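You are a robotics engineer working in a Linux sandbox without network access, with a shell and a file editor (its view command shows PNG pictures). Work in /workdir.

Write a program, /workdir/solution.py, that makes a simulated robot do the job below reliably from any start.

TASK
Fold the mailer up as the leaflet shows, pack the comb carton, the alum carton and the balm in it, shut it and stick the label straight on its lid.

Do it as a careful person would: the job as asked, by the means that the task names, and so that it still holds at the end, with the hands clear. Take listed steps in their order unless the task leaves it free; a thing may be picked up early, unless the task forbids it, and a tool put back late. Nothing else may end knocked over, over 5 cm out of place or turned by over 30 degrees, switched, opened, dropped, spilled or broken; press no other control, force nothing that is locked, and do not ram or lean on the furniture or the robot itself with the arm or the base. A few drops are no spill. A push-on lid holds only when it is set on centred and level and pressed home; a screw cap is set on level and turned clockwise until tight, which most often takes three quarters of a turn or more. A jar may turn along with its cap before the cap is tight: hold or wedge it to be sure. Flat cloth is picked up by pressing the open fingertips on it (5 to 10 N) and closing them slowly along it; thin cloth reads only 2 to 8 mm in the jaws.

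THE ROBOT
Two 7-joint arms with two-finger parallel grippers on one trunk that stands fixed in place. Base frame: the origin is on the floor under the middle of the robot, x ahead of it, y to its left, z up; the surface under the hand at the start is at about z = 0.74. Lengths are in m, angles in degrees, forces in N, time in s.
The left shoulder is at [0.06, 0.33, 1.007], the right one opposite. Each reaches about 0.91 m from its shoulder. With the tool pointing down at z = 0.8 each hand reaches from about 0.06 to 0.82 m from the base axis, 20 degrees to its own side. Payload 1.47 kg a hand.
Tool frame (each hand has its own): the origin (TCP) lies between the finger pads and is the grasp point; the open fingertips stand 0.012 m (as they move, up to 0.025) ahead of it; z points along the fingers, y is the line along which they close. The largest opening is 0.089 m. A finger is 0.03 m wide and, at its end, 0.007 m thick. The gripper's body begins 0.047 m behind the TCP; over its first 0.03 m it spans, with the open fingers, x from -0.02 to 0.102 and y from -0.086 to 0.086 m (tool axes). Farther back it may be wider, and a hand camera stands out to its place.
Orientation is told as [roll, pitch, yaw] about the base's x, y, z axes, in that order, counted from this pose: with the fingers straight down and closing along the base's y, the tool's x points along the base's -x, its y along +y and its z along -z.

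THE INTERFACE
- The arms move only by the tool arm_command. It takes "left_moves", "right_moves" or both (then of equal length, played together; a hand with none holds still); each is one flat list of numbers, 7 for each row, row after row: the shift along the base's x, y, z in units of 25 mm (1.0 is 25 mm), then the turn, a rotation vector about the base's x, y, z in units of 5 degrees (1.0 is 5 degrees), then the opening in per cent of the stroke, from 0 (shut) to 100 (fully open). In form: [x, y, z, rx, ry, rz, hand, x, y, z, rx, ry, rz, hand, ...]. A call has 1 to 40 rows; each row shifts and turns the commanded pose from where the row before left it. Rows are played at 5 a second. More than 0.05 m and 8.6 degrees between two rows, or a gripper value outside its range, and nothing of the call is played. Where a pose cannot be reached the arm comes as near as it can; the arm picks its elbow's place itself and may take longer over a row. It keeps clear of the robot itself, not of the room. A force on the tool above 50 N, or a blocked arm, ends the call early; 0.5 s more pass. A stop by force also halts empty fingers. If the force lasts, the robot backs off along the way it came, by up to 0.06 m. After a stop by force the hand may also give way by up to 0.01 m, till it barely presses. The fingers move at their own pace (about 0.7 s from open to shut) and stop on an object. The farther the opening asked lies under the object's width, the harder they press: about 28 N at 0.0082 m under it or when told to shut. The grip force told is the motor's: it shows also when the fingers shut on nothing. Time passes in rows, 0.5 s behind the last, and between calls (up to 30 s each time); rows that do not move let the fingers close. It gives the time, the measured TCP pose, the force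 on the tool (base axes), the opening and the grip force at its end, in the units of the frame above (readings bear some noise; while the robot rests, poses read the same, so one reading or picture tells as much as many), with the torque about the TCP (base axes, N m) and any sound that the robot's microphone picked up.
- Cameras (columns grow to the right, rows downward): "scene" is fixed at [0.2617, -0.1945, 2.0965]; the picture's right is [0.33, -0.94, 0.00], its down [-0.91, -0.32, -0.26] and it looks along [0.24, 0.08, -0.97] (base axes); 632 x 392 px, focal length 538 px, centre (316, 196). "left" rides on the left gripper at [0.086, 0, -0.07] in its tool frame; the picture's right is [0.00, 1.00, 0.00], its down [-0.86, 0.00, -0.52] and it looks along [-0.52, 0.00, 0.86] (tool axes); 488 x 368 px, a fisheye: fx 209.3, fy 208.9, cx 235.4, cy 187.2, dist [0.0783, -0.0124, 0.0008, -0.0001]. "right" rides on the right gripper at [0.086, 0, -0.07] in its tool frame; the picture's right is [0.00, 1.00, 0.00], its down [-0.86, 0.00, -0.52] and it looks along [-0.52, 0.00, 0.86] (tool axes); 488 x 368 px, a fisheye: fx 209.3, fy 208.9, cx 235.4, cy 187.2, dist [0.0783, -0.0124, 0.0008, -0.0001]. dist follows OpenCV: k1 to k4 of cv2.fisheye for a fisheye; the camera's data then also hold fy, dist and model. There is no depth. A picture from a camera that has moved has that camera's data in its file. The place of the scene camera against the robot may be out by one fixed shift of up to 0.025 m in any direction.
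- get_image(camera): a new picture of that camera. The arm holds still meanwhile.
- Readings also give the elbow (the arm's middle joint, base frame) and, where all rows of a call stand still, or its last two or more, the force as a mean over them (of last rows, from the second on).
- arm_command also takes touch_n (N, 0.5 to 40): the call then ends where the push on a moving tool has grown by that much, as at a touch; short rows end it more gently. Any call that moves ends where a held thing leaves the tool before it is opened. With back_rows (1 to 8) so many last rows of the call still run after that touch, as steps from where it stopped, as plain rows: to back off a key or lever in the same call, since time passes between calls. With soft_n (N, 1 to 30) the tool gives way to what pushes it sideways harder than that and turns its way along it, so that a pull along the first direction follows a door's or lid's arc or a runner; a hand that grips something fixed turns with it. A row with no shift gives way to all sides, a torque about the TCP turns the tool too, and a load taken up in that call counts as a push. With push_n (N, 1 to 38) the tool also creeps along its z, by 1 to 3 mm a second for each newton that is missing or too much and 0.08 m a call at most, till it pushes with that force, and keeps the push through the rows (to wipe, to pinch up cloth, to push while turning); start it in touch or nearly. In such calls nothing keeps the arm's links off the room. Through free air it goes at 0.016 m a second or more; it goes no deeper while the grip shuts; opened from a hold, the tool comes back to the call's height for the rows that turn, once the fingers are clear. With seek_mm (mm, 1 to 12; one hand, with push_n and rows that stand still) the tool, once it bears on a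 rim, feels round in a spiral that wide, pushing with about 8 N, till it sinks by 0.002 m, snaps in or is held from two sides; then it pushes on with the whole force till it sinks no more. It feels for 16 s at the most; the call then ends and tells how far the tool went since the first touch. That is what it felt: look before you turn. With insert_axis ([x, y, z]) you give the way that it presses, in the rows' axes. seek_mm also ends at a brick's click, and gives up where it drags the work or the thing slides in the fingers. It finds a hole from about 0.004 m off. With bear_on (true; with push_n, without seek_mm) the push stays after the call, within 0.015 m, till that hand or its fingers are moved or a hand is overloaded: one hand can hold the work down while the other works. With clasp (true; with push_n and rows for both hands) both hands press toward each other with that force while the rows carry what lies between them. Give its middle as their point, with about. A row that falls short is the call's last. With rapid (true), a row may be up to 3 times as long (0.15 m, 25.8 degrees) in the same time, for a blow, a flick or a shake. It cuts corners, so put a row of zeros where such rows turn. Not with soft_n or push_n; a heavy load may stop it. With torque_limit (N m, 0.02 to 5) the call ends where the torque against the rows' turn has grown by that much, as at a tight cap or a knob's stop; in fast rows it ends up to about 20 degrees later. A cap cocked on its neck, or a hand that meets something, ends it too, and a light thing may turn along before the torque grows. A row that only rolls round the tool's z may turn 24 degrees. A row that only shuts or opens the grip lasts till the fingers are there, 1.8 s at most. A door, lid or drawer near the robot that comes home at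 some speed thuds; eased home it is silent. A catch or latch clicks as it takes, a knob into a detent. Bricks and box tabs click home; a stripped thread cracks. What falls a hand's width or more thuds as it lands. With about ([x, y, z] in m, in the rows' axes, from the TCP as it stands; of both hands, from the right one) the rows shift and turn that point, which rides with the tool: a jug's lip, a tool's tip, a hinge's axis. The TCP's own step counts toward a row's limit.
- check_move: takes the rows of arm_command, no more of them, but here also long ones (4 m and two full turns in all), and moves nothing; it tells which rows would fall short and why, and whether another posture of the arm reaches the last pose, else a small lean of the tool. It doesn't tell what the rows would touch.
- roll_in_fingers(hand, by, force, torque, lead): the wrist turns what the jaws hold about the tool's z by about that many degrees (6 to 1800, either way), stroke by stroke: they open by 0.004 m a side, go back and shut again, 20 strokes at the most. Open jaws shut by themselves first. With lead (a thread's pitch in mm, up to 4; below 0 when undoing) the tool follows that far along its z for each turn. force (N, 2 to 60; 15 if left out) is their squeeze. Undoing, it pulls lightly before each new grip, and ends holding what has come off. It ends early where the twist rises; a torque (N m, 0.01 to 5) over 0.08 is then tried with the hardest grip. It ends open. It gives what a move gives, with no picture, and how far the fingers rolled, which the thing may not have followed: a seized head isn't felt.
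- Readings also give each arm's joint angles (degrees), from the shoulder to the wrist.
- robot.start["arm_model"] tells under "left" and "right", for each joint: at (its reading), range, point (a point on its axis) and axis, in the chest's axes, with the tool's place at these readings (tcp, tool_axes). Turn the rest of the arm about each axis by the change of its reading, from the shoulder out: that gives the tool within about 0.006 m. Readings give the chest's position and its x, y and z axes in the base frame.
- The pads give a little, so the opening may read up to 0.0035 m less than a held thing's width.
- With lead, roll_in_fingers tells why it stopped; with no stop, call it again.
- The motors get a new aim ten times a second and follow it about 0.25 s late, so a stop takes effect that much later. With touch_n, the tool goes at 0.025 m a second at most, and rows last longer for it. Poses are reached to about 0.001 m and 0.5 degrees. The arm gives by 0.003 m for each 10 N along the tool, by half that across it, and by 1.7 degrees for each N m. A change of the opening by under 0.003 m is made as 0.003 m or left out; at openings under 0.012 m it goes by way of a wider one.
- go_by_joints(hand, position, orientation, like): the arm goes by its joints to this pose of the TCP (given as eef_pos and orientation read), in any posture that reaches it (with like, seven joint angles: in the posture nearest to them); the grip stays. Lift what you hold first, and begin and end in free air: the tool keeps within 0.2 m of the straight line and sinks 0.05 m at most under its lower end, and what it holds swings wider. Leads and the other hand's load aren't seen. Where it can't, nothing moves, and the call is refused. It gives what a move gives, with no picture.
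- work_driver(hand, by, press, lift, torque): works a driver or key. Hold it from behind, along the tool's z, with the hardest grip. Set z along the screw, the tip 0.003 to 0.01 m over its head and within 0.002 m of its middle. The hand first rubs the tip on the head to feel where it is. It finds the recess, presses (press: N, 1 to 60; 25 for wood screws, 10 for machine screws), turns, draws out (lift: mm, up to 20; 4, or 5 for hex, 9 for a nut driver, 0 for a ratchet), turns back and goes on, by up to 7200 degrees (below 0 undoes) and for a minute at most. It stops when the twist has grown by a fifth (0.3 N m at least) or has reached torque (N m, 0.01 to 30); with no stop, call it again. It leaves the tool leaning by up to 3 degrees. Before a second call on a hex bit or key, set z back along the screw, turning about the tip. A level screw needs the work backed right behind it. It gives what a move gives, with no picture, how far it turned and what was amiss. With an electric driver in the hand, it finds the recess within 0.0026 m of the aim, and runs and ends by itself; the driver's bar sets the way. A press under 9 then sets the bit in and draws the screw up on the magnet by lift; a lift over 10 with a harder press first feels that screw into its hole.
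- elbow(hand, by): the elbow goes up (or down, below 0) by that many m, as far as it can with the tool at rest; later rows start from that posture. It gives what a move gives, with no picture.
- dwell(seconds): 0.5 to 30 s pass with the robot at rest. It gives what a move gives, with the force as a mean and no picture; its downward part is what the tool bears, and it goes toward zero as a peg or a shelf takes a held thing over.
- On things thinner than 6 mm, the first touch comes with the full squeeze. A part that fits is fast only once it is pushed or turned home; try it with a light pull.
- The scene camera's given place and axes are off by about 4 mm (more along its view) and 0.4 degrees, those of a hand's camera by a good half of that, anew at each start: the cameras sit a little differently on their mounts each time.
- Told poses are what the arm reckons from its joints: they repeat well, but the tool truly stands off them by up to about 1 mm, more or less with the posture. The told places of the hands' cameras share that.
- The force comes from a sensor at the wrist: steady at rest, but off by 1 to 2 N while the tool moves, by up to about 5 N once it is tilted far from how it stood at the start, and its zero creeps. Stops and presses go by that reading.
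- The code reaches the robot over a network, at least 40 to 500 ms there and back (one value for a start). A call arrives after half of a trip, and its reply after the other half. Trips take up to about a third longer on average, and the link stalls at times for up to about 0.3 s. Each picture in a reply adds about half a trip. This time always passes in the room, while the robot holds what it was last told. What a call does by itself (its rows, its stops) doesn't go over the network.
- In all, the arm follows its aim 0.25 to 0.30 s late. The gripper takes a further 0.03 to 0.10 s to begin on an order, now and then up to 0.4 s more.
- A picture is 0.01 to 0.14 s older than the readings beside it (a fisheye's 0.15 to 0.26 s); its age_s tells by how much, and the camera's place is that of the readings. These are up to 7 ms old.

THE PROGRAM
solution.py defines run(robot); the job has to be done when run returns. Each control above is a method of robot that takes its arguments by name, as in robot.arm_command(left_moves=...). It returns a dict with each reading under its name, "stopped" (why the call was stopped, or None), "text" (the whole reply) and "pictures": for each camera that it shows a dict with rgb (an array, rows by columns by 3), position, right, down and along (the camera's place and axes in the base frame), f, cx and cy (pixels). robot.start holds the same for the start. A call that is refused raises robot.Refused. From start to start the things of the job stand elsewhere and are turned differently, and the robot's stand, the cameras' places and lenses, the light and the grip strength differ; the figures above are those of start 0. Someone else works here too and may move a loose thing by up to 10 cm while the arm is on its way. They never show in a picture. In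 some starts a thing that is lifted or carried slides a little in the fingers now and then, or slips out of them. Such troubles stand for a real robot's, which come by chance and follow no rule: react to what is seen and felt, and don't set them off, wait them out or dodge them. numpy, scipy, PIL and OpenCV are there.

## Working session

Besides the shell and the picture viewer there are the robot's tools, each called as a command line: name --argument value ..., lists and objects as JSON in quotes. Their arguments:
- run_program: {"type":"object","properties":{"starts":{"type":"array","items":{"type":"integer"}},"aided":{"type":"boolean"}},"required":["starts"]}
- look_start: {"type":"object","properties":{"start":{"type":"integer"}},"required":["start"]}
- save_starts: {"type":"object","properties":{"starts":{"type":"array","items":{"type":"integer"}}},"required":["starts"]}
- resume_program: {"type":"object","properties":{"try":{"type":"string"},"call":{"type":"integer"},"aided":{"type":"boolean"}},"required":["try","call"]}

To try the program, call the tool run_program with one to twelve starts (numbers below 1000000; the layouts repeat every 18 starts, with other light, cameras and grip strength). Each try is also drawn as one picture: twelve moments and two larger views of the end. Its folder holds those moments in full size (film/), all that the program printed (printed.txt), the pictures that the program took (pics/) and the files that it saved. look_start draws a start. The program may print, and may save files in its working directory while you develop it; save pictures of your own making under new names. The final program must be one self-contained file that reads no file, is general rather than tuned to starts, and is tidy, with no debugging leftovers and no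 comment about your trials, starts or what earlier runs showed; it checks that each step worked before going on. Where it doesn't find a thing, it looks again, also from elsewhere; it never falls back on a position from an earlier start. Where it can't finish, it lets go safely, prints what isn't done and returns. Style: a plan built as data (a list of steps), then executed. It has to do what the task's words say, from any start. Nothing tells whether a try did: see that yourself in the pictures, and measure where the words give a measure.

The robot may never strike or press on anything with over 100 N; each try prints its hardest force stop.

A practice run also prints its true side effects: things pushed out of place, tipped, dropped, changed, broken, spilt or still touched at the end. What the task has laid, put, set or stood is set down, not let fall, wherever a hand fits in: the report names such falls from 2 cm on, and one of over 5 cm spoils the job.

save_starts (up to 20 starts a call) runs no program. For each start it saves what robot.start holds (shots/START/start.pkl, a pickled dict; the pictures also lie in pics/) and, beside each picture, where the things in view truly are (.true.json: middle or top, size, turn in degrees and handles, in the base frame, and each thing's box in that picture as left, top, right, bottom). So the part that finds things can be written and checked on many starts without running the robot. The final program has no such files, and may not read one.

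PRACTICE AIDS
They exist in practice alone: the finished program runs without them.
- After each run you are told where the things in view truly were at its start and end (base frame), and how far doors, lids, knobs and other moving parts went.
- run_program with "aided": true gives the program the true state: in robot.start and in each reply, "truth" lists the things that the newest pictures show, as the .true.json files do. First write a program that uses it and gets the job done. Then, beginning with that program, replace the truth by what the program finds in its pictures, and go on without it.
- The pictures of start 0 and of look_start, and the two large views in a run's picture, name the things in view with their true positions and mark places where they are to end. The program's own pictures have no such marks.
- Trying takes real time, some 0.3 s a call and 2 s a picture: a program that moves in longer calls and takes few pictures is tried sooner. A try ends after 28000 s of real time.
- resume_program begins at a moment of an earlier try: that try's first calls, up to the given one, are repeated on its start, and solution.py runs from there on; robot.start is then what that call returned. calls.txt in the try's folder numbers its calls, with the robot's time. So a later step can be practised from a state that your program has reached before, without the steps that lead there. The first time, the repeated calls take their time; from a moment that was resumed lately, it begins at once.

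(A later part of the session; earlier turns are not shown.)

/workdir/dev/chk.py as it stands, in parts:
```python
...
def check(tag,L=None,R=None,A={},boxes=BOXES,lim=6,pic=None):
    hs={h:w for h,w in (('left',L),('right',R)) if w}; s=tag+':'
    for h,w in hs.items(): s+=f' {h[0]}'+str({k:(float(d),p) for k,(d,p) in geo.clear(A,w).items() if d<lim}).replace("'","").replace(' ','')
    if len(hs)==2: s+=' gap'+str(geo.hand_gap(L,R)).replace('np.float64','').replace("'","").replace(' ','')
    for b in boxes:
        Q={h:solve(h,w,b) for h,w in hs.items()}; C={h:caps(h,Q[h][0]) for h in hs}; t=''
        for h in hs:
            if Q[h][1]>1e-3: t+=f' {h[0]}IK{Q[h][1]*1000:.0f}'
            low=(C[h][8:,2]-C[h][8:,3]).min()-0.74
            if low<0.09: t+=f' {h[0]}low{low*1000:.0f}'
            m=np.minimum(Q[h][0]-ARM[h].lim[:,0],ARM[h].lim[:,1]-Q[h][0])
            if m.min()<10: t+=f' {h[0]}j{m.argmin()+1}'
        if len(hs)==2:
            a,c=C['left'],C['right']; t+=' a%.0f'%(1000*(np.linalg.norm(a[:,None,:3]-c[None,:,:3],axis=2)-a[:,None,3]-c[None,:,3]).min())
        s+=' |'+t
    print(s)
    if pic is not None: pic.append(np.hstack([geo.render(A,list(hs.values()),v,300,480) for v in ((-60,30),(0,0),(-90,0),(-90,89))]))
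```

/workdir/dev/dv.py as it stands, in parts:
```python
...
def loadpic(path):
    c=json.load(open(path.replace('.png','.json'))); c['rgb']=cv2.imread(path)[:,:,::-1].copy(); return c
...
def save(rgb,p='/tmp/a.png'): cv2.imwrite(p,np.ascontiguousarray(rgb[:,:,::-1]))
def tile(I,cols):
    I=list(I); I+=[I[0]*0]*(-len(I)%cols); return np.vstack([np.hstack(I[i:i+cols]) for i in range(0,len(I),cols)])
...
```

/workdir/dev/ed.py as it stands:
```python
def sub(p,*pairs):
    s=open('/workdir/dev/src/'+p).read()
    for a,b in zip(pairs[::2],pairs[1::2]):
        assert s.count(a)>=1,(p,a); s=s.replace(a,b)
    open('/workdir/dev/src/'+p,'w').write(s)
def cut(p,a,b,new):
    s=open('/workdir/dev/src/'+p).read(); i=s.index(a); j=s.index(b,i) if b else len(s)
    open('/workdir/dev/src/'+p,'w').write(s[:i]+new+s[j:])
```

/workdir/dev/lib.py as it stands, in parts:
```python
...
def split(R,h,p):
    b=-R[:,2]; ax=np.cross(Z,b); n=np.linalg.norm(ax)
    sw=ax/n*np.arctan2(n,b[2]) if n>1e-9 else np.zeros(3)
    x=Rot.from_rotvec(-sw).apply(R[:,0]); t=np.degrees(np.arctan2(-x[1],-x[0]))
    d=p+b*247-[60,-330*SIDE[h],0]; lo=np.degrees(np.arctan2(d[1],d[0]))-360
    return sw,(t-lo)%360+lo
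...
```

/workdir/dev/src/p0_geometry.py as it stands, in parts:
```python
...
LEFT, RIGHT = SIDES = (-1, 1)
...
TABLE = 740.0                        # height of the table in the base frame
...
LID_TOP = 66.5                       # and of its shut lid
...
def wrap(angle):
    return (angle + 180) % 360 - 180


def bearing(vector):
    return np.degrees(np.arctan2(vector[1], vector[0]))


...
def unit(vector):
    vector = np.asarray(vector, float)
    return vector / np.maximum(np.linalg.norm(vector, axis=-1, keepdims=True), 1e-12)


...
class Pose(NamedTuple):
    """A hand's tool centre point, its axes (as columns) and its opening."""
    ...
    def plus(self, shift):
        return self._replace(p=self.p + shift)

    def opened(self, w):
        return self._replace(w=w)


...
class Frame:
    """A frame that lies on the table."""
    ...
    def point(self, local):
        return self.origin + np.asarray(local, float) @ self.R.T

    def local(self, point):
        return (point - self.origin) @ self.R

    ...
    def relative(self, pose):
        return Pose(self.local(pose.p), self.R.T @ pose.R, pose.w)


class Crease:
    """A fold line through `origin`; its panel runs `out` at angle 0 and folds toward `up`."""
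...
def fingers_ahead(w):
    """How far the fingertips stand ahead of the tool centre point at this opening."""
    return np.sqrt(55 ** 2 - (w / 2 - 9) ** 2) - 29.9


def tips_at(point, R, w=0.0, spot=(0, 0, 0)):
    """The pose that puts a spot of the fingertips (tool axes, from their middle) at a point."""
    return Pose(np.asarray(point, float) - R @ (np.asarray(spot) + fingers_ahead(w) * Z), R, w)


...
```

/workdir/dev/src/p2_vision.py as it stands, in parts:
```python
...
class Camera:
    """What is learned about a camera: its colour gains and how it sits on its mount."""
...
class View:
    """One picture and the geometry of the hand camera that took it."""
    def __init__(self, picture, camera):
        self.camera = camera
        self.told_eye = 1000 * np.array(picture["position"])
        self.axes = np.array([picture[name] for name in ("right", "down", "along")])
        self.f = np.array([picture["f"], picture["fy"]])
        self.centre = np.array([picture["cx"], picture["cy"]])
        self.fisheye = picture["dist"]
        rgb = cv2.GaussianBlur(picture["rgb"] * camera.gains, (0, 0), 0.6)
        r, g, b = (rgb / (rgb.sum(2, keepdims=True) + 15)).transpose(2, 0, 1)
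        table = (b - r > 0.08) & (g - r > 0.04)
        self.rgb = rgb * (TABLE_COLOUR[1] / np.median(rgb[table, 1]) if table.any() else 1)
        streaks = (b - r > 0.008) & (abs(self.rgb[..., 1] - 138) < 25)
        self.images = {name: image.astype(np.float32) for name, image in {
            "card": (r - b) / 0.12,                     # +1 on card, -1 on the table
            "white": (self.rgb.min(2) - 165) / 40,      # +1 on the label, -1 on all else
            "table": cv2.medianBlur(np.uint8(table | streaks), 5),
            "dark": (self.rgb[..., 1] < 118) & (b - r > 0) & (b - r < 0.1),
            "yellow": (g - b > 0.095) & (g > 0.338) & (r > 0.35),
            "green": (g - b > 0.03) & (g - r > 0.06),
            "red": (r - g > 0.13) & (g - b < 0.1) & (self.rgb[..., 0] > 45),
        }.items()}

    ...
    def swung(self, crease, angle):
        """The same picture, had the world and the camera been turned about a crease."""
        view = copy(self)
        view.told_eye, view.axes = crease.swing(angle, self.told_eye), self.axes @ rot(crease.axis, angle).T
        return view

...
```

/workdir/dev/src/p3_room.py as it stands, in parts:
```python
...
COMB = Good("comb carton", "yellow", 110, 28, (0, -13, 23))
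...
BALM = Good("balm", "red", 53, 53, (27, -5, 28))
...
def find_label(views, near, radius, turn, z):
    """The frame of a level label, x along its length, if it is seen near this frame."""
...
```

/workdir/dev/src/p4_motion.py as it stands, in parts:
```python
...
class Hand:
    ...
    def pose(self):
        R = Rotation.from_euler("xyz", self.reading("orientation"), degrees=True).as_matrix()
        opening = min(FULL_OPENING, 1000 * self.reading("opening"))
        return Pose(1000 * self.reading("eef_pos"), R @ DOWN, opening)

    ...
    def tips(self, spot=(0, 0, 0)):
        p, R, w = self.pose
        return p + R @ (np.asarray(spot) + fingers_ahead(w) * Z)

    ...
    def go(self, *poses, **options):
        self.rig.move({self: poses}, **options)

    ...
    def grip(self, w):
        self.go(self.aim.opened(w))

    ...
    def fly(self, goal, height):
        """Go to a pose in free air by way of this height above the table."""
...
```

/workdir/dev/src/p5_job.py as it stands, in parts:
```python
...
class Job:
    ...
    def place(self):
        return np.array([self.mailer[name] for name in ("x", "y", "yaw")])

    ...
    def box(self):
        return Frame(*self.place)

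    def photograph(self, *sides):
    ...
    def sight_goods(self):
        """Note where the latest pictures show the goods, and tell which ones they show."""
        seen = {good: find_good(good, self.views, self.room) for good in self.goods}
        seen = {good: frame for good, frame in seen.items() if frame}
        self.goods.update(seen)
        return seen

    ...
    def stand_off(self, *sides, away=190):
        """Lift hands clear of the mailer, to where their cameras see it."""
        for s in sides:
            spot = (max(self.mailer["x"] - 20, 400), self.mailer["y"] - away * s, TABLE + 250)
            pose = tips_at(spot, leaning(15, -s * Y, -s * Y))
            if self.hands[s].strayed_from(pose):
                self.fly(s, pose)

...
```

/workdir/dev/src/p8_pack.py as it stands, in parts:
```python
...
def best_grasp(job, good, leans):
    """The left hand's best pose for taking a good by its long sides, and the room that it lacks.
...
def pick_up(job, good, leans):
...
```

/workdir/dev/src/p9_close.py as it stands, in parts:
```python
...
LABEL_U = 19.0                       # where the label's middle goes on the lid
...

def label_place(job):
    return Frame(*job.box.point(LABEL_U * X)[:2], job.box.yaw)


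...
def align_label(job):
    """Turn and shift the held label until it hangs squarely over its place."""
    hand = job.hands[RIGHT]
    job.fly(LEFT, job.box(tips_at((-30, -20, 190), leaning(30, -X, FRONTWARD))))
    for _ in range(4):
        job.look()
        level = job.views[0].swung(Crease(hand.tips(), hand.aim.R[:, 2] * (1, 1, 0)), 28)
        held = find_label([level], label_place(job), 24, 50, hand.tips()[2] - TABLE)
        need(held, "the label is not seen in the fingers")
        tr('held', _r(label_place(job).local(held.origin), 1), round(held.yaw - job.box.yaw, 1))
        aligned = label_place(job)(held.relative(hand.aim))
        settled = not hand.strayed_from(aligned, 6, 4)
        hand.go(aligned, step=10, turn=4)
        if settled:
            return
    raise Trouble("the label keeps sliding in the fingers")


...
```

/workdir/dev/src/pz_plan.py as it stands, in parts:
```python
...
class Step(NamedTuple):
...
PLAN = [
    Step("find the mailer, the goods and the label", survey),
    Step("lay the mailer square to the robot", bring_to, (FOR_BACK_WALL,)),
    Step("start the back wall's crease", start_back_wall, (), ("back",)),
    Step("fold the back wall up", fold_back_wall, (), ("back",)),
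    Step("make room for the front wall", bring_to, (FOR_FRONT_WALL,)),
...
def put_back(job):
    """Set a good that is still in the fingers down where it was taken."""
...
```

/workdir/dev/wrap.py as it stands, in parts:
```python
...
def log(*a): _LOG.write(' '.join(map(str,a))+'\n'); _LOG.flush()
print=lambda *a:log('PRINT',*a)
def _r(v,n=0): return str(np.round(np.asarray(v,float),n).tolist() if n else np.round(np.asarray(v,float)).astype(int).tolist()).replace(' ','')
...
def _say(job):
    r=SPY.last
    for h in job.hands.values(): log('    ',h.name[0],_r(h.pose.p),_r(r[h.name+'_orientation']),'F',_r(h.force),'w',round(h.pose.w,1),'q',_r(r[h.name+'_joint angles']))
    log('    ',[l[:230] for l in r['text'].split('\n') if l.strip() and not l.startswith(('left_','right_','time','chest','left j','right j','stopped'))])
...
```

View /tmp/a.png

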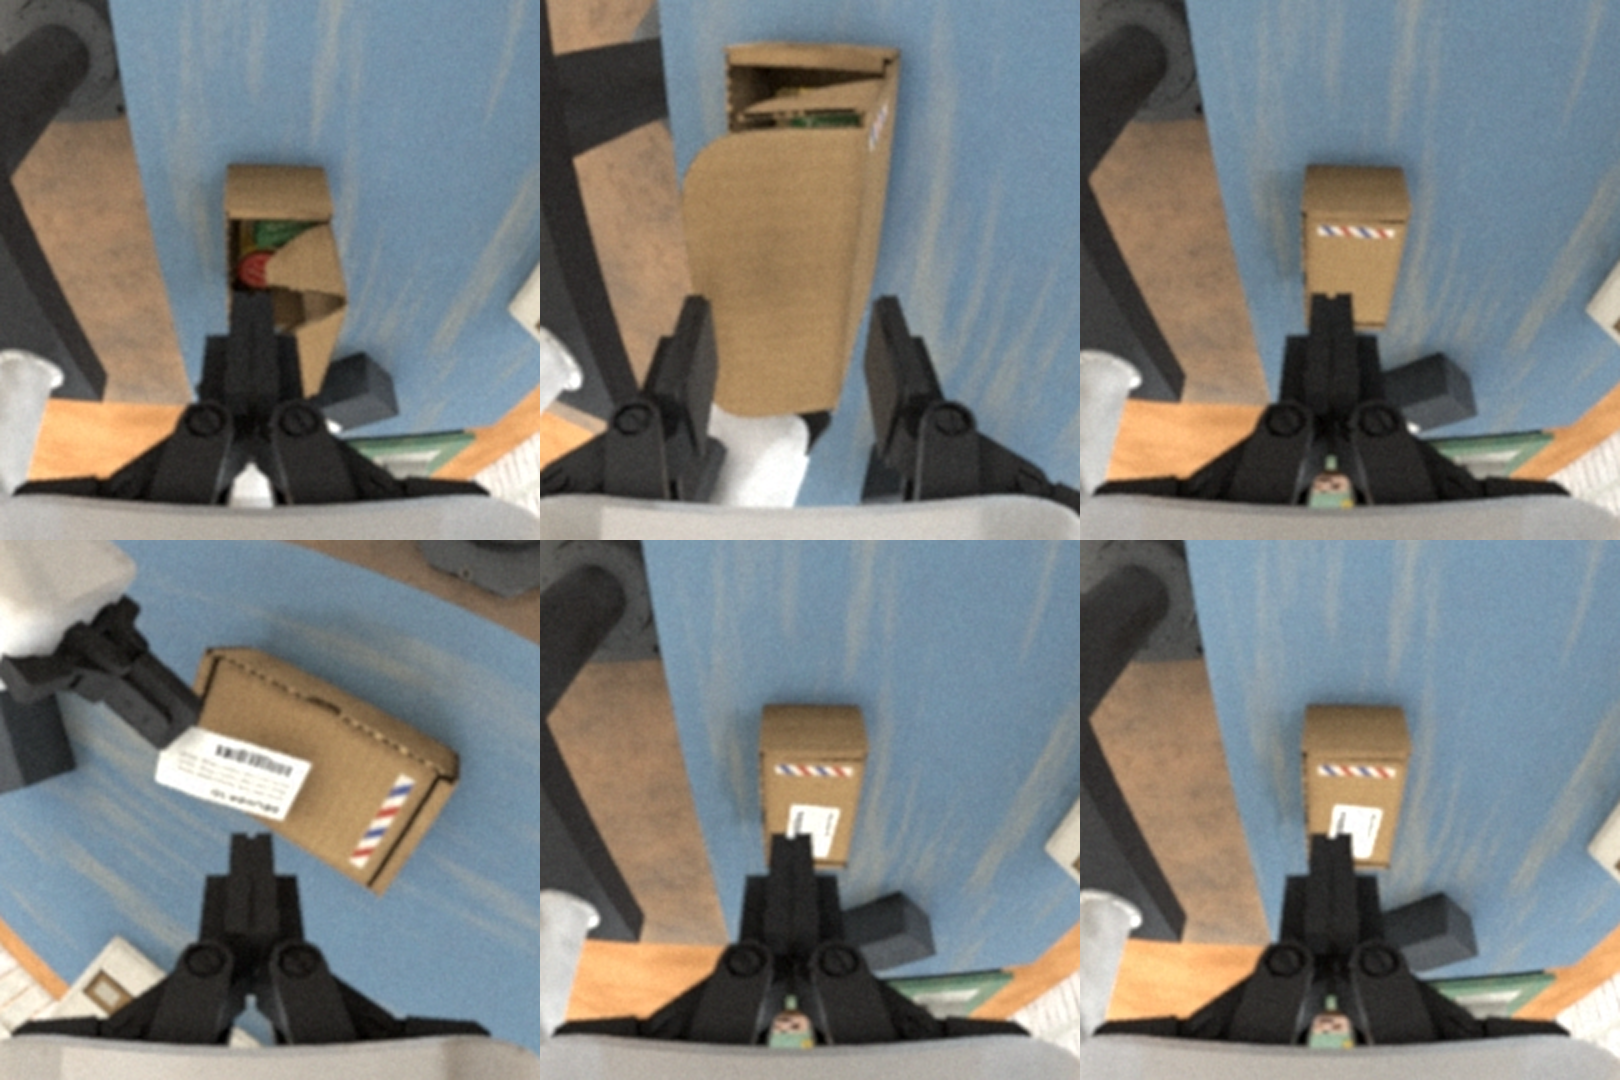

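```bash
cd /workdir/dev; cat > s/t.py <<'E'
from dv import *
from multiprocessing import Pool
TR={68:(468,1,-92.1,-93),69:(480.7,4,-90.3,-95),70:(467.5,123,-92.7,-93),72:(468.5,2,-91,-93),73:(411.7,-62,-91.7,-93),74:(407,89,-92.4,-93),75:(423,86,-90.7,-90),76:(475,16,-93.6,-94),77:(505.5,101,-91,-91),78:(423,-81,-91.7,-92),79:(484,3,-92.7,-93)}
def tcp(c):
    r,d,a=[np.array(c[k]) for k in('right','down','along')]
    zt=unit(-0.517*d+0.856*a); xt=unit(-0.856*d-0.517*a)
    return Pose(1000*(np.array(c['position'])-0.086*xt+0.07*zt),np.array([xt,np.cross(zt,xt),zt]).T,0)
def one(s):
    d=f'/workdir/runs/072_start{s}/pics/'; key=lambda p:int(p.split('/')[-1].split('_')[0])
    L=sorted(glob.glob(d+'*left.png'),key=key); cams=[Camera(loadpic(d+f'000_{n}.png')['rgb']) for n in('left','right')]
    x,y,yaw,lab=TR[s]; box=Frame(x,y,yaw); out=f'{s} true {lab-yaw:+.1f}'; ims=[]
    for f in L[-5:]:
        g=d+f'{key(f)+1:03d}_right.png'; P=[loadpic(f),loadpic(g)]; V=[View(p,c) for p,c in zip(P,cams)]
        h=tcp(P[1]); tips=h.p+fingers_ahead(0)*h.R[:,2]; place=Frame(*box.point(LABEL_U*X)[:2],yaw)
        if h.R[2,2]>-0.7:
            o=[]
            for a in (20,28,36):
                level=V[0].swung(Crease(tips,h.R[:,2]*(1,1,0)),a)
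                held=find_label([level],place,24,50,tips[2]-TABLE)
                o.append(held and (round(held.yaw-yaw,1),np.round(place.local(held.origin)[:2]).tolist()))
            out+=f'\n    {key(f)} swing {wrap(bearing(h.R[:,2])-yaw-180):.0f} tips {np.round(place.local(tips))} held {o}'; ims=[P[0]['rgb'][100:300,130:340],P[1]['rgb'][100:300,130:340]]
        elif f==L[-1]:
            l=find_label(V,place,36,45,LID_TOP); out+=f'\n    final {l and round(l.yaw-yaw,1)}'
    return out,ims
R=Pool(6).map(one,list(TR))
for o,_ in R: print(o.replace('np.float64',''))
save(cv2.resize(tile([np.hstack(i) for _,i in R],3),None,fx=1.3,fy=1.3))
E
time ./py s/t.py; sed -n '/    def swung/,/^$/p' src/p2_vision.py; grep -n "^LABEL\b\|^LABEL =" -A4 src/p1_shapes.py
```

```text
68 true -0.9
    803 swing -15 tips [ 28. -20. 127.] held [((4.5), [5.0, 1.0]), ((0.7), [4.0, 3.0]), ((-4.1), [3.0, 5.0])]
    807 swing -15 tips [ 25. -25. 127.] held [((3.9), [3.0, -4.0]), ((0.1), [1.0, -2.0]), ((-4.6), [0.0, 0.0])]
    final -1.7
69 true -4.7
    804 swing -31 tips [ 27. -19. 127.] held [((-1.3), [0.0, -5.0]), ((-1.5), [-1.0, -1.0]), ((-4.8), [-4.0, 2.0])]
    final -5.7
70 true -0.3
    779 swing 0 tips [ 27. -20. 127.] held [((3.9), [6.0, -1.0]), ((1.3), [4.0, -0.0]), ((-2.3), [2.0, 2.0])]
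    final -1.1
72 true -2.0
    808 swing -30 tips [ 23. -20. 127.] held [((2.6), [4.0, -8.0]), ((-0.6), [2.0, -5.0]), ((-5.6), [2.0, -4.0])]
    final -1.5
73 true -1.3
    885 swing -0 tips [ 24. -18. 128.] held [((4.4), [-1.0, -5.0]), ((0.8), [-3.0, -3.0]), ((-5.3), [-4.0, -0.0])]
    final 0.2
74 true -0.6
    808 swing 0 tips [ 28. -19. 127.] held [((3.9), [3.0, -3.0]), ((0.8), [2.0, -1.0]), ((-4.4), [-0.0, 1.0])]
    final 0.1
75 true +0.7
    851 swing 6 tips [ 25. -22. 127.] held [((4.7), [1.0, -5.0]), ((0.3), [-1.0, -4.0]), ((-4.9), [-2.0, -1.0])]
    final 1.0
76 true -0.4
    813 swing -0 tips [ 24. -21. 127.] held [((3.2), [-0.0, -7.0]), ((-0.0), [-1.0, -6.0]), ((-4.8), [-3.0, -4.0])]
    final -0.4
77 true +0.0
    852 swing -0 tips [ 27. -19. 127.] held [((3.1), [1.0, -1.0]), ((0.3), [-1.0, 1.0]), ((-3.9), [-3.0, 3.0])]
    final 0.3
78 true -0.3
    982 swing 0 tips [ 29. -18. 126.] held [((3.1), [3.0, -1.0]), ((0.4), [2.0, 1.0]), ((-4.7), [-0.0, 3.0])]
    final 0.2
79 true -0.3
    799 swing 1 tips [ 27. -16. 127.] held [((4.2), [1.0, 1.0]), ((0.1), [-1.0, 3.0]), ((-5.8), [-2.0, 5.0])]
    final -1.2
    def swung(self, crease, angle):
        """The same picture, had the world and the camera been turned about a crease."""
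        view = copy(self)
        view.told_eye, view.axes = crease.swing(angle, self.told_eye), self.axes @ rot(crease.axis, angle).T
        return view

108:LABEL = Shape({"label": Panel([(-38, -22), (38, -22), (38, 22), (-38, 22)])}, 0.1, 3)
109-
110-
real	0m7.420s
user	0m12.502s
sys	0m1.176s
```

View /tmp/a.png

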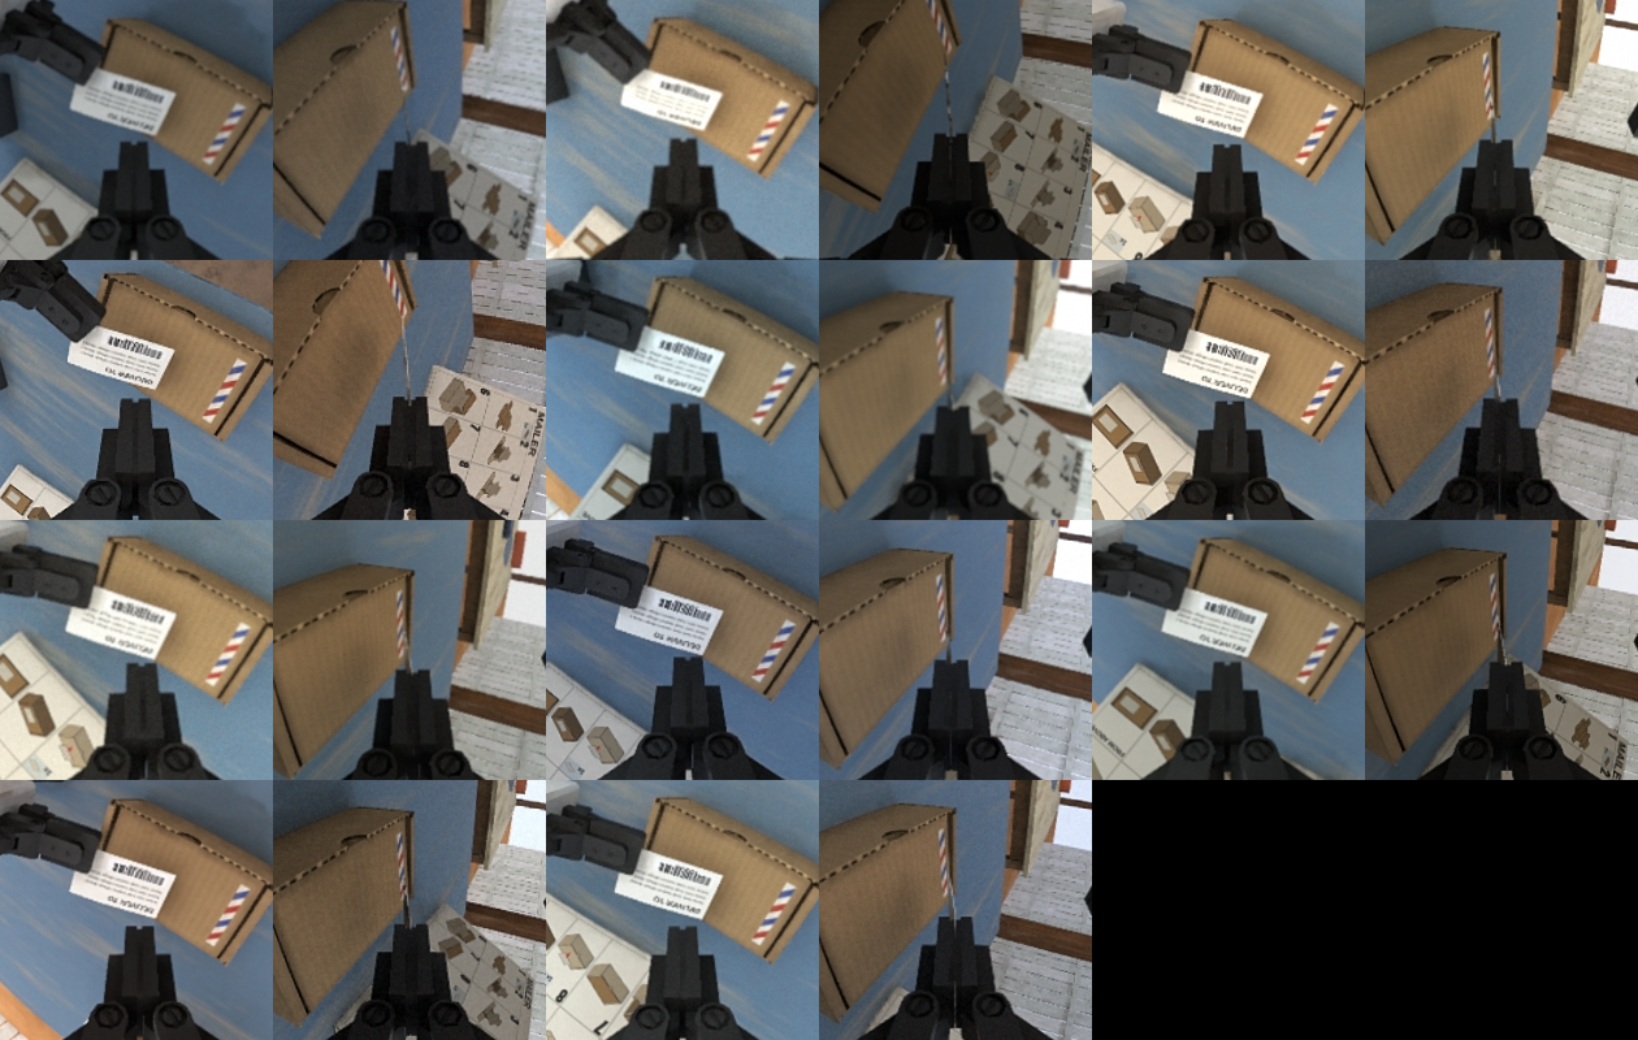

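```bash
cd /workdir/dev; cat > s/e.py <<'E'
from ed import *
sub('p9_close.py', '''        aligned = label_place(job)(held.relative(hand.aim))
''', '''        swing = wrap(job.box.yaw + 180 - bearing(hand.aim.R[:, 2]))
        aligned = label_place(job, swing / 12)(held.relative(hand.aim))    # held aslant, it turns as it lands
''', '''def label_place(job):
    return Frame(*job.box.point(LABEL_U * X)[:2], job.box.yaw)
''', '''def label_place(job, turn=0.0):
    return Frame(*job.box.point(LABEL_U * X)[:2], job.box.yaw + turn)
''')
E
PYTHONPATH=. python s/e.py
cat > s/e3.py <<'E'
def _probe(job):
    hand=job.hands[LEFT]
    if job.goods[COMB].origin[0] > 700:
        job.mailer['back']=90
        pick_up(job, COMB, [0])
        _say(job)
        put_back(job)
        job.stand_off(LEFT)
        _say(job)
        return
    good=BALM
    grasp,_=best_grasp(job,good,[10]); job.fly(LEFT,grasp.plus(62*Z)); job.photograph(LEFT); job.sight_goods()
    grasp,_=best_grasp(job,good,[10]); hand.go(grasp.plus(40*Z))
    def rep(tag): return f"{tag} F{_r(hand.force)} w{hand.pose.w:.1f} z{hand.tips()[2]-TABLE:.1f}"
    for new in (0,1):
      for off in (3,-5,6,-7,2,-1):
        grasp=grasp.plus(off*grasp.R[:,1]); o=[]
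        try:
            hand.go(grasp.plus(20*Z),grasp.plus(15*Z)); hand.go(grasp,touch_n=10); o.append(rep('down'))
            if new:
                tips = grasp.p + fingers_ahead(grasp.w) * grasp.R[:, 2]
                hand.go(*(tips_at(tips, grasp.R, good.width + gap).opened(good.width + gap + 4) for gap in (14, 10, 6, 2, -2)))
            else: hand.go(grasp.opened(good.width + 2).plus(Z))
            o.append(rep('narrow')); hand.grip(0); o.append(rep('grip'))
        except Trouble as t: o.append('TROUBLE '+str(t)[:80]+rep(''))
        log(new,off,*o)
        hand.go(hand.aim.opened(grasp.w),hand.aim.opened(grasp.w),grasp.plus(20*Z))
PLAN[1:]=[Step('probe',_probe)]
E
./mk exp=s/e3.py tries=1
```

```text
(no output)
```

run_program --starts '[71,76,62]' --aided true

```text
start 71: the program ran to its end; ended at 93 s after 57 calls; force stops 0; side effects: none; picture: runs/076_start71/film.png
truly, at the start (base frame, m): mailer middle [0.523, 0.006, 0.741], turned -84.0 degrees; comb carton middle [0.725, 0.213, 0.748], turned 43.0 degrees; mailer inside top [0.527, 0.006, 0.743], turned -84.0 degrees; alum carton middle [0.626, 0.296, 0.748], turned 26.0 degrees; balm middle [0.421, 0.208, 0.748], turned -79.0 degrees; label middle [0.533, -0.373, 0.815], turned -97.0 degrees; mailer left inner wall middle [0.505, 0.192, 0.741], turned to -0.0 degrees (shut 90.0, open 0.0); mailer left wall top middle [0.508, 0.157, 0.741], turned to -0.0 degrees (shut 90.0, open 0.0); mailer left front ear middle [0.44, 0.097, 0.741], turned to -0.0 degrees (shut 90.0, open 0.0); mailer left outer wall middle [0.512, 0.121, 0.741], turned to -0.0 degrees (shut 90.0, open 0.0); mailer right front ear middle [0.459, -0.1, 0.741], turned to -0.0 degrees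 (shut 90.0, open 0.0); mailer front wall middle [0.448, -0.002, 0.741], turned to 0.0 degrees (shut 90.0, open 0.0); mailer right outer wall middle [0.535, -0.11, 0.741], turned to -0.0 degrees (shut 90.0, open 0.0); mailer left back ear middle [0.587, 0.111, 0.741], turned to 0.0 degrees (shut 90.0, open 0.0); mailer right wall top middle [0.539, -0.145, 0.741], turned to -0.0 degrees (shut 90.0, open 0.0); mailer right inner wall middle [0.542, -0.18, 0.741], turned to -0.0 degrees (shut 90.0, open 0.0)
truly, at the end (base frame, m): mailer middle [0.523, 0.006, 0.741], turned -84.0 degrees; comb carton middle [0.724, 0.213, 0.748], turned 43.0 degrees; mailer inside top [0.527, 0.006, 0.743], turned -84.0 degrees; alum carton middle [0.626, 0.296, 0.748], turned 26.0 degrees; balm middle [0.421, 0.208, 0.748], turned -79.0 degrees; label middle [0.533, -0.373, 0.815], turned -97.0 degrees; mailer left inner wall middle [0.505, 0.192, 0.741], turned to -0.0 degrees (shut 90.0, open 0.0); mailer right inner wall middle [0.542, -0.18, 0.741], turned to -0.0 degrees (shut 90.0, open 0.0); mailer left wall top middle [0.508, 0.157, 0.741], turned to -0.0 degrees (shut 90.0, open 0.0); mailer right wall top middle [0.539, -0.145, 0.741], turned to -0.0 degrees (shut 90.0, open 0.0); mailer right outer wall middle [0.535, -0.11, 0.741], turned to -0.0 degrees (shut 90.0, open 0.0); mailer left outer wall middle [0.512, 0.121, 0.741], turned to -0.0 degrees (shut 90.0, open 0.0); mailer right front ear middle [0.459, -0.1, 0.741], turned to -0.0 degrees (shut 90.0, open 0.0); mailer left front ear middle [0.44, 0.097, 0.741], turned to -0.0 degrees (shut 90.0, open 0.0); mailer left back ear middle [0.587, 0.111, 0.741], turned to 0.0 degrees (shut 90.0, open 0.0); mailer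 right back ear middle [0.607, -0.085, 0.741], turned to 0.0 degrees (shut 90.0, open 0.0)
truly, parts that move: mailer left inner wall turns from 90 (shut) to 0 (open) degrees: -0 at the start, -0 to -0 on the way, -0 at the end; mailer left wall top turns from 90 (shut) to 0 (open) degrees: -0 at the start, -0 to -0 on the way, -0 at the end; mailer left front ear turns from 90 (shut) to 0 (open) degrees: -0 at the start, -0 to -0 on the way, -0 at the end; mailer left outer wall turns from 90 (shut) to 0 (open) degrees: -0 at the start, -0 to -0 on the way, -0 at the end; mailer right front ear turns from 90 (shut) to 0 (open) degrees: -0 at the start, -0 to -0 on the way, -0 at the end; mailer front wall turns from 90 (shut) to 0 (open) degrees: 0 at the start, 0 to 0 on the way, 0 at the end; mailer right outer wall turns from 90 (shut) to 0 (open) degrees: -0 at the start, -0 to -0 on the way, -0 at the end; mailer left back ear turns from 90 (shut) to 0 (open) degrees: 0 at the start, 0 to 0 on the way, 0 at the end

start 76: the program ran to its end; ended at 165 s after 103 calls; force stops 0; side effects: none; picture: runs/076_start76/film.png
truly, at the start (base frame, m): mailer middle [0.455, 0.027, 0.741], turned 172.0 degrees; comb carton middle [0.41, 0.239, 0.748], turned 85.0 degrees; mailer inside top [0.454, 0.023, 0.743], turned 172.0 degrees; alum carton middle [0.527, 0.183, 0.748], turned -76.0 degrees; balm middle [0.337, 0.201, 0.748], turned 48.0 degrees; label middle [0.482, -0.306, 0.815], turned -127.0 degrees; mailer lid middle [0.434, -0.122, 0.741], turned to -0.0 degrees (shut 90.0, open 0.0); mailer tuck flap middle [0.424, -0.192, 0.741], turned to -0.0 degrees (shut 90.0, open 0.0); mailer back wall middle [0.444, -0.048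, 0.741], turned to -0.0 degrees (shut 90.0, open 0.0); mailer front wall middle [0.465, 0.102, 0.741], turned to -0.0 degrees (shut 90.0, open 0.0); mailer left lid wing middle [0.529, -0.133, 0.741], turned to 0.0 degrees (shut 90.0, open 0.0); mailer right front ear middle [0.367, 0.114, 0.741], turned to -0.0 degrees (shut 90.0, open 0.0); mailer right lid wing middle [0.34, -0.107, 0.741], turned to 0.0 degrees (shut 90.0, open 0.0); mailer left back ear middle [0.542, -0.06, 0.741], turned to 0.0 degrees (shut 90.0, open 0.0); mailer right back ear middle [0.347, -0.033, 0.741], turned to 0.0 degrees (shut 90.0, open 0.0); mailer left front ear middle [0.563, 0.087, 0.741], turned to -0.0 degrees (shut 90.0, open 0.0)
truly, at the end (base frame, m): mailer middle [0.455, 0.027, 0.741], turned 172.0 degrees; comb carton middle [0.41, 0.239, 0.748], turned 85.0 degrees; mailer inside top [0.454, 0.023, 0.743], turned 172.0 degrees; alum carton middle [0.527, 0.183, 0.748], turned -76.0 degrees; balm middle [0.332, 0.2, 0.748], turned 45.0 degrees; label middle [0.482, -0.306, 0.815], turned -127.0 degrees; mailer right front ear middle [0.367, 0.114, 0.741], turned to -0.0 degrees (shut 90.0, open 0.0); mailer right wall top middle [0.304, 0.048, 0.741], turned to -0.0 degrees (shut 90.0, open 0.0); mailer right outer wall middle [0.34, 0.043, 0.741], turned to -0.0 degrees (shut 90.0, open 0.0); mailer right inner wall middle [0.27, 0.053, 0.741], turned to -0.0 degrees (shut 90.0, open 0.0); mailer front wall middle [0.465, 0.102, 0.741], turned to -0.0 degrees (shut 90.0, open 0.0); mailer right back ear middle [0.347, -0.033, 0.741], turned to 0.0 degrees (shut 90.0, open 0.0); mailer left front ear middle [0.563, 0.087, 0.741], turned to -0.0 degrees (shut 90.0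, open 0.0); mailer tuck flap middle [0.424, -0.192, 0.741], turned to -0.0 degrees (shut 90.0, open 0.0); mailer lid middle [0.434, -0.122, 0.741], turned to -0.0 degrees (shut 90.0, open 0.0); mailer back wall middle [0.444, -0.048, 0.741], turned to -0.0 degrees (shut 90.0, open 0.0)
truly, parts that move: mailer lid turns from 90 (shut) to 0 (open) degrees: -0 at the start, -0 to -0 on the way, -0 at the end; mailer tuck flap turns from 90 (shut) to 0 (open) degrees: -0 at the start, -0 to -0 on the way, -0 at the end; mailer back wall turns from 90 (shut) to 0 (open) degrees: -0 at the start, -0 to -0 on the way, -0 at the end; mailer front wall turns from 90 (shut) to 0 (open) degrees: -0 at the start, -0 to -0 on the way, -0 at the end; mailer left lid wing turns from 90 (shut) to 0 (open) degrees: 0 at the start, 0 to 0 on the way, 0 at the end; mailer right front ear turns from 90 (shut) to 0 (open) degrees: -0 at the start, -0 to -0 on the way, -0 at the end; mailer right lid wing turns from 90 (shut) to 0 (open) degrees: 0 at the start, 0 to 0 on the way, 0 at the end; mailer left back ear turns from 90 (shut) to 0 (open) degrees: 0 at the start, 0 to 0 on the way, 0 at the end

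start 62: the program ran to its end; ended at 192 s after 103 calls; force stops 0; side effects: none; picture: runs/076_start62/film.png
truly, at the start (base frame, m): mailer middle [0.319, 0.104, 0.741], turned -110.0 degrees; comb carton middle [0.58, 0.261, 0.748], turned -121.0 degrees; mailer inside top [0.323, 0.102, 0.743], turned -110.0 degrees; alum carton middle [0.398, 0.35, 0.748], turned 32.0 degrees; balm middle [0.326, 0.436, 0.748], turned -137.0 degrees; label middle [0.326, -0.299, 0.815], turned -97.0 degrees; mailer right lid wing middle [0.428, -0.036, 0.741], turned to 0.0 degrees (shut 90.0, open 0.0); mailer lid middle [0.461, 0.053, 0.741], turned to -0.0 degrees (shut 90.0, open 0.0); mailer tuck flap middle [0.528, 0.03, 0.741], turned to -0.0 degrees (shut 90.0, open 0.0); mailer right back ear middle [0.356, -0.014, 0.741], turned to 0.0 degrees (shut 90.0, open 0.0); mailer back wall middle [0.391, 0.078, 0.741], turned to -0.0 degrees (shut 90.0, open 0.0); mailer left lid wing middle [0.492, 0.144, 0.741], turned to 0.0 degrees (shut 90.0, open 0.0); mailer leaflet middle [0.724, -0.038, 0.873], turned -106.0 degrees; mailer right outer wall middle [0.281, -0.006, 0.741], turned to -0.0 degrees (shut 90.0, open 0.0); mailer left back ear middle [0.422, 0.172, 0.741], turned to 0.0 degrees (shut 90.0, open 0.0); mailer right wall top middle [0.269, -0.039, 0.741], turned to -0.0 degrees (shut 90.0, open 0.0)
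truly, at the end (base frame, m): mailer middle [0.319, 0.104, 0.741], turned -110.0 degrees; comb carton middle [0.58, 0.261, 0.748], turned -121.0 degrees; mailer inside top [0.323, 0.102, 0.743], turned -110.0 degrees; alum carton middle [0.398, 0.35, 0.748], turned 32.0 degrees; balm middle [0.323, 0.437, 0.748], turned -135.0 degrees; label middle [0.326, -0.299, 0.815], turned -97.0 degrees; mailer left inner wall middle [0.382, 0.28, 0.741], turned to -0.0 degrees (shut 90.0, open 0.0); mailer left wall top middle [0.37, 0.247, 0.741], turned to -0.0 degrees (shut 90.0, open 0.0); mailer left front ear middle [0.282, 0.222, 0.741], turned to -0.0 degrees (shut 90.0, open 0.0); mailer left outer wall middle [0.358, 0.213, 0.741], turned to -0.0 degrees (shut 90.0, open 0.0); mailer right lid wing middle [0.428, -0.036, 0.741], turned to 0.0 degrees (shut 90.0, open 0.0); mailer right back ear middle [0.356, -0.014, 0.741], turned to 0.0 degrees (shut 90.0, open 0.0); mailer left back ear middle [0.422, 0.172, 0.741], turned to 0.0 degrees (shut 90.0, open 0.0); mailer right wall top middle [0.269, -0.039, 0.741], turned to -0.0 degrees (shut 90.0, open 0.0); mailer right inner wall middle [0.257, -0.072, 0.741], turned to -0.0 degrees (shut 90.0, open 0.0); mailer right outer wall middle [0.281, -0.006, 0.741], turned to -0.0 degrees (shut 90.0, open 0.0)
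truly, parts that move: mailer right lid wing turns from 90 (shut) to 0 (open) degrees: 0 at the start, 0 to 0 on the way, 0 at the end; mailer lid turns from 90 (shut) to 0 (open) degrees: -0 at the start, -0 to -0 on the way, -0 at the end; mailer tuck flap turns from 90 (shut) to 0 (open) degrees: -0 at the start, -0 to -0 on the way, -0 at the end; mailer right back ear turns from 90 (shut) to 0 (open) degrees: 0 at the start, 0 to 0 on the way, 0 at the end; mailer back wall turns from 90 (shut) to 0 (open) degrees: -0 at the start, -0 to -0 on the way, -0 at the end; mailer left lid wing turns from 90 (shut) to 0 (open) degrees: 0 at the start, 0 to 0 on the way, 0 at the end; mailer right outer wall turns from 90 (shut) to 0 (open) degrees: -0 at the start, -0 to -0 on the way, -0 at the end; mailer left back ear turns from 90 (shut) to 0 (open) degrees: 0 at the start, 0 to 0 on the way, 0 at the end
```

```bash
cd /workdir/runs; for s in 71 76 62; do grep -v "^     \[" 076_start$s/log.txt | cut -c1-220; done
```

```text
  found label [0,1,0]
  38 <0 survey @0 [523,6,-84] err [-0.1,-0.1,-0.3]
  mounts [-0.13,0.37,-0.6,-0.11,0.19,-0.05] [-1.78,-0.43,2.53,-0.06,-0.05,0.1] stations [440,0] [490,0] [465,0]
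     l [724,213,806] [0,0,-137] F [0,0,0] w 27.6 q [10,51,0,68,0,61,53]
     r [504,-184,1014] [0,-15,90] F [0,0,0] w 0.0 q [11,-4,1,116,16,67,96]
     l [503,202,1014] [0,-15,-90] F [0,0,0] w 0.0 q [12,-6,-3,117,16,67,93]
     r [504,-184,1014] [0,-15,90] F [0,0,0] w 0.0 q [11,-4,1,116,16,67,96]
  57 <1 _probe @38 [523,6,-84] err [-0.1,-0.1,-0.3]
END 57 t 93 max err [0.1,0.1,0.3]
wall 05:29 05:31 cpu 17
  found label [0,1,1]
  38 <0 survey @0 [454,28,172] err [-1.1,0.8,0.3]
  mounts [-1.99,2.68,-0.31,0.01,-0.22,0.13] [1.92,0.52,-2.03,0.17,-0.38,0.12] stations [440,0] [480,0] [465,10]
0 3 down F[0,0,0] w70.8 z7.7 narrow F[0,0,0] w54.8 z5.5 grip F[0,0,0] w52.5 z5.2
0 -5 down F[0,0,0] w71.3 z8.4 narrow F[0,0,0] w55.1 z5.0 grip F[0,0,0] w51.9 z4.9
0 6 down F[0,0,0] w70.8 z8.4 narrow F[0,0,0] w54.8 z5.8 grip F[0,0,0] w51.9 z5.6
0 -7 down F[0,0,0] w71.3 z8.5 narrow F[0,0,0] w55.1 z5.5 grip F[0,0,0] w51.9 z5.0
0 2 down F[0,0,0] w71.3 z8.2 narrow F[-1,0,0] w55.1 z5.6 grip F[-1,0,0] w51.9 z5.0
0 -1 down F[0,0,0] w70.8 z7.9 narrow F[0,0,0] w54.8 z5.3 grip F[0,0,0] w51.9 z4.9
1 3 down F[0,0,0] w70.8 z8.2 narrow F[-1,0,0] w55.1 z8.6 grip F[-1,0,0] w51.9 z8.0
1 -5 down F[0,0,0] w71.3 z7.5 narrow F[0,1,0] w55.1 z8.6 grip F[-1,0,0] w51.9 z8.1
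1 6 down F[0,1,0] w71.3 z7.9 narrow F[0,0,0] w55.1 z8.0 grip F[0,1,0] w51.9 z7.5
1 -7 down F[0,1,0] w71.3 z8.0 narrow F[-1,0,0] w54.8 z7.7 grip F[0,0,0] w51.9 z7.8
1 2 down F[-1,0,0] w71.3 z7.6 narrow F[0,1,0] w54.8 z8.4 grip F[0,0,0] w51.9 z8.0
1 -1 down F[-1,0,0] w71.3 z7.1 narrow F[0,1,0] w55.1 z8.1 grip F[0,0,0] w51.9 z7.6
  103 <1 _probe @38 [454,28,172] err [-1.1,0.8,0.3]
END 103 t 164 max err [1.1,0.8,0.3]
wall 05:29 05:33 cpu 22
  found label [1,0,-1]
  38 <0 survey @0 [319,103,-110] err [0.4,-0.6,0.5]
  mounts [2.11,1.64,1.07,0.04,0.03,-0.03] [0.32,2.0,-0.08,0.04,-0.5,-0.29] stations [305,80] [440,10] [395,35]
0 3 down F[0,0,0] w70.8 z8.7 narrow F[0,0,0] w55.2 z6.0 grip F[0,0,0] w51.9 z5.5
0 -5 down F[0,0,0] w70.8 z7.8 narrow F[0,0,0] w54.7 z5.6 grip F[0,0,0] w51.9 z5.2
0 6 down F[0,0,0] w70.8 z8.0 narrow F[0,0,0] w54.7 z5.5 grip F[0,0,0] w51.9 z5.0
0 -7 down F[0,0,0] w70.8 z8.3 narrow F[0,0,0] w54.7 z5.9 grip F[0,0,1] w51.9 z5.5
0 2 down F[0,0,0] w70.8 z7.9 narrow F[0,0,0] w54.7 z5.6 grip F[0,0,0] w51.9 z5.2
0 -1 down F[0,0,0] w70.8 z8.4 narrow F[0,0,0] w54.7 z6.2 grip F[0,0,0] w51.9 z5.8
1 3 down F[0,0,0] w70.8 z8.0 narrow F[0,0,0] w54.5 z8.6 grip F[0,0,0] w51.9 z8.3
1 -5 down F[0,0,0] w70.8 z8.0 narrow F[0,0,0] w54.7 z8.3 grip F[0,0,0] w51.9 z7.9
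1 6 down F[0,0,0] w70.8 z8.3 narrow F[0,0,0] w54.7 z8.4 grip F[0,0,0] w51.9 z8.0
1 -7 down F[0,0,0] w70.8 z7.7 narrow F[0,0,0] w54.7 z8.6 grip F[0,0,0] w51.9 z8.2
1 2 down F[0,0,0] w70.8 z7.8 narrow F[0,0,0] w55.2 z8.0 grip F[0,0,0] w51.9 z7.7
1 -1 down F[0,0,0] w70.8 z7.7 narrow F[0,0,0] w54.7 z7.8 grip F[-1,0,3] w51.9 z8.4
  103 <1 _probe @38 [319,103,-110] err [0.4,-0.6,0.5]
END 103 t 191 max err [0.4,0.6,0.5]
wall 05:29 05:33 cpu 23
```

```bash
cd /workdir/runs/072_start76; python - <<'E'
import cv2,numpy as np
I=[cv2.imread('pics/'+f) for f in ('089_left.png','101_left.png')]
cv2.imwrite('/tmp/a.png',np.hstack(I))
E
sed -n '/^def fingers_ahead/,/^$/p' /workdir/dev/src/p0_geometry.py; grep -n "^COMB\|^ALUM\|^BALM" /workdir/dev/src/*.py
```

```text
def fingers_ahead(w):
    """How far the fingertips stand ahead of the tool centre point at this opening."""
    return np.sqrt(55 ** 2 - (w / 2 - 9) ** 2) - 29.9

/workdir/dev/src/p3_room.py:17:COMB = Good("comb carton", "yellow", 110, 28, (0, -13, 23))
/workdir/dev/src/p3_room.py:18:ALUM = Good("alum carton", "green", 60, 36, (-27, -3, 28))
/workdir/dev/src/p3_room.py:19:BALM = Good("balm", "red", 53, 53, (27, -5, 28))
```

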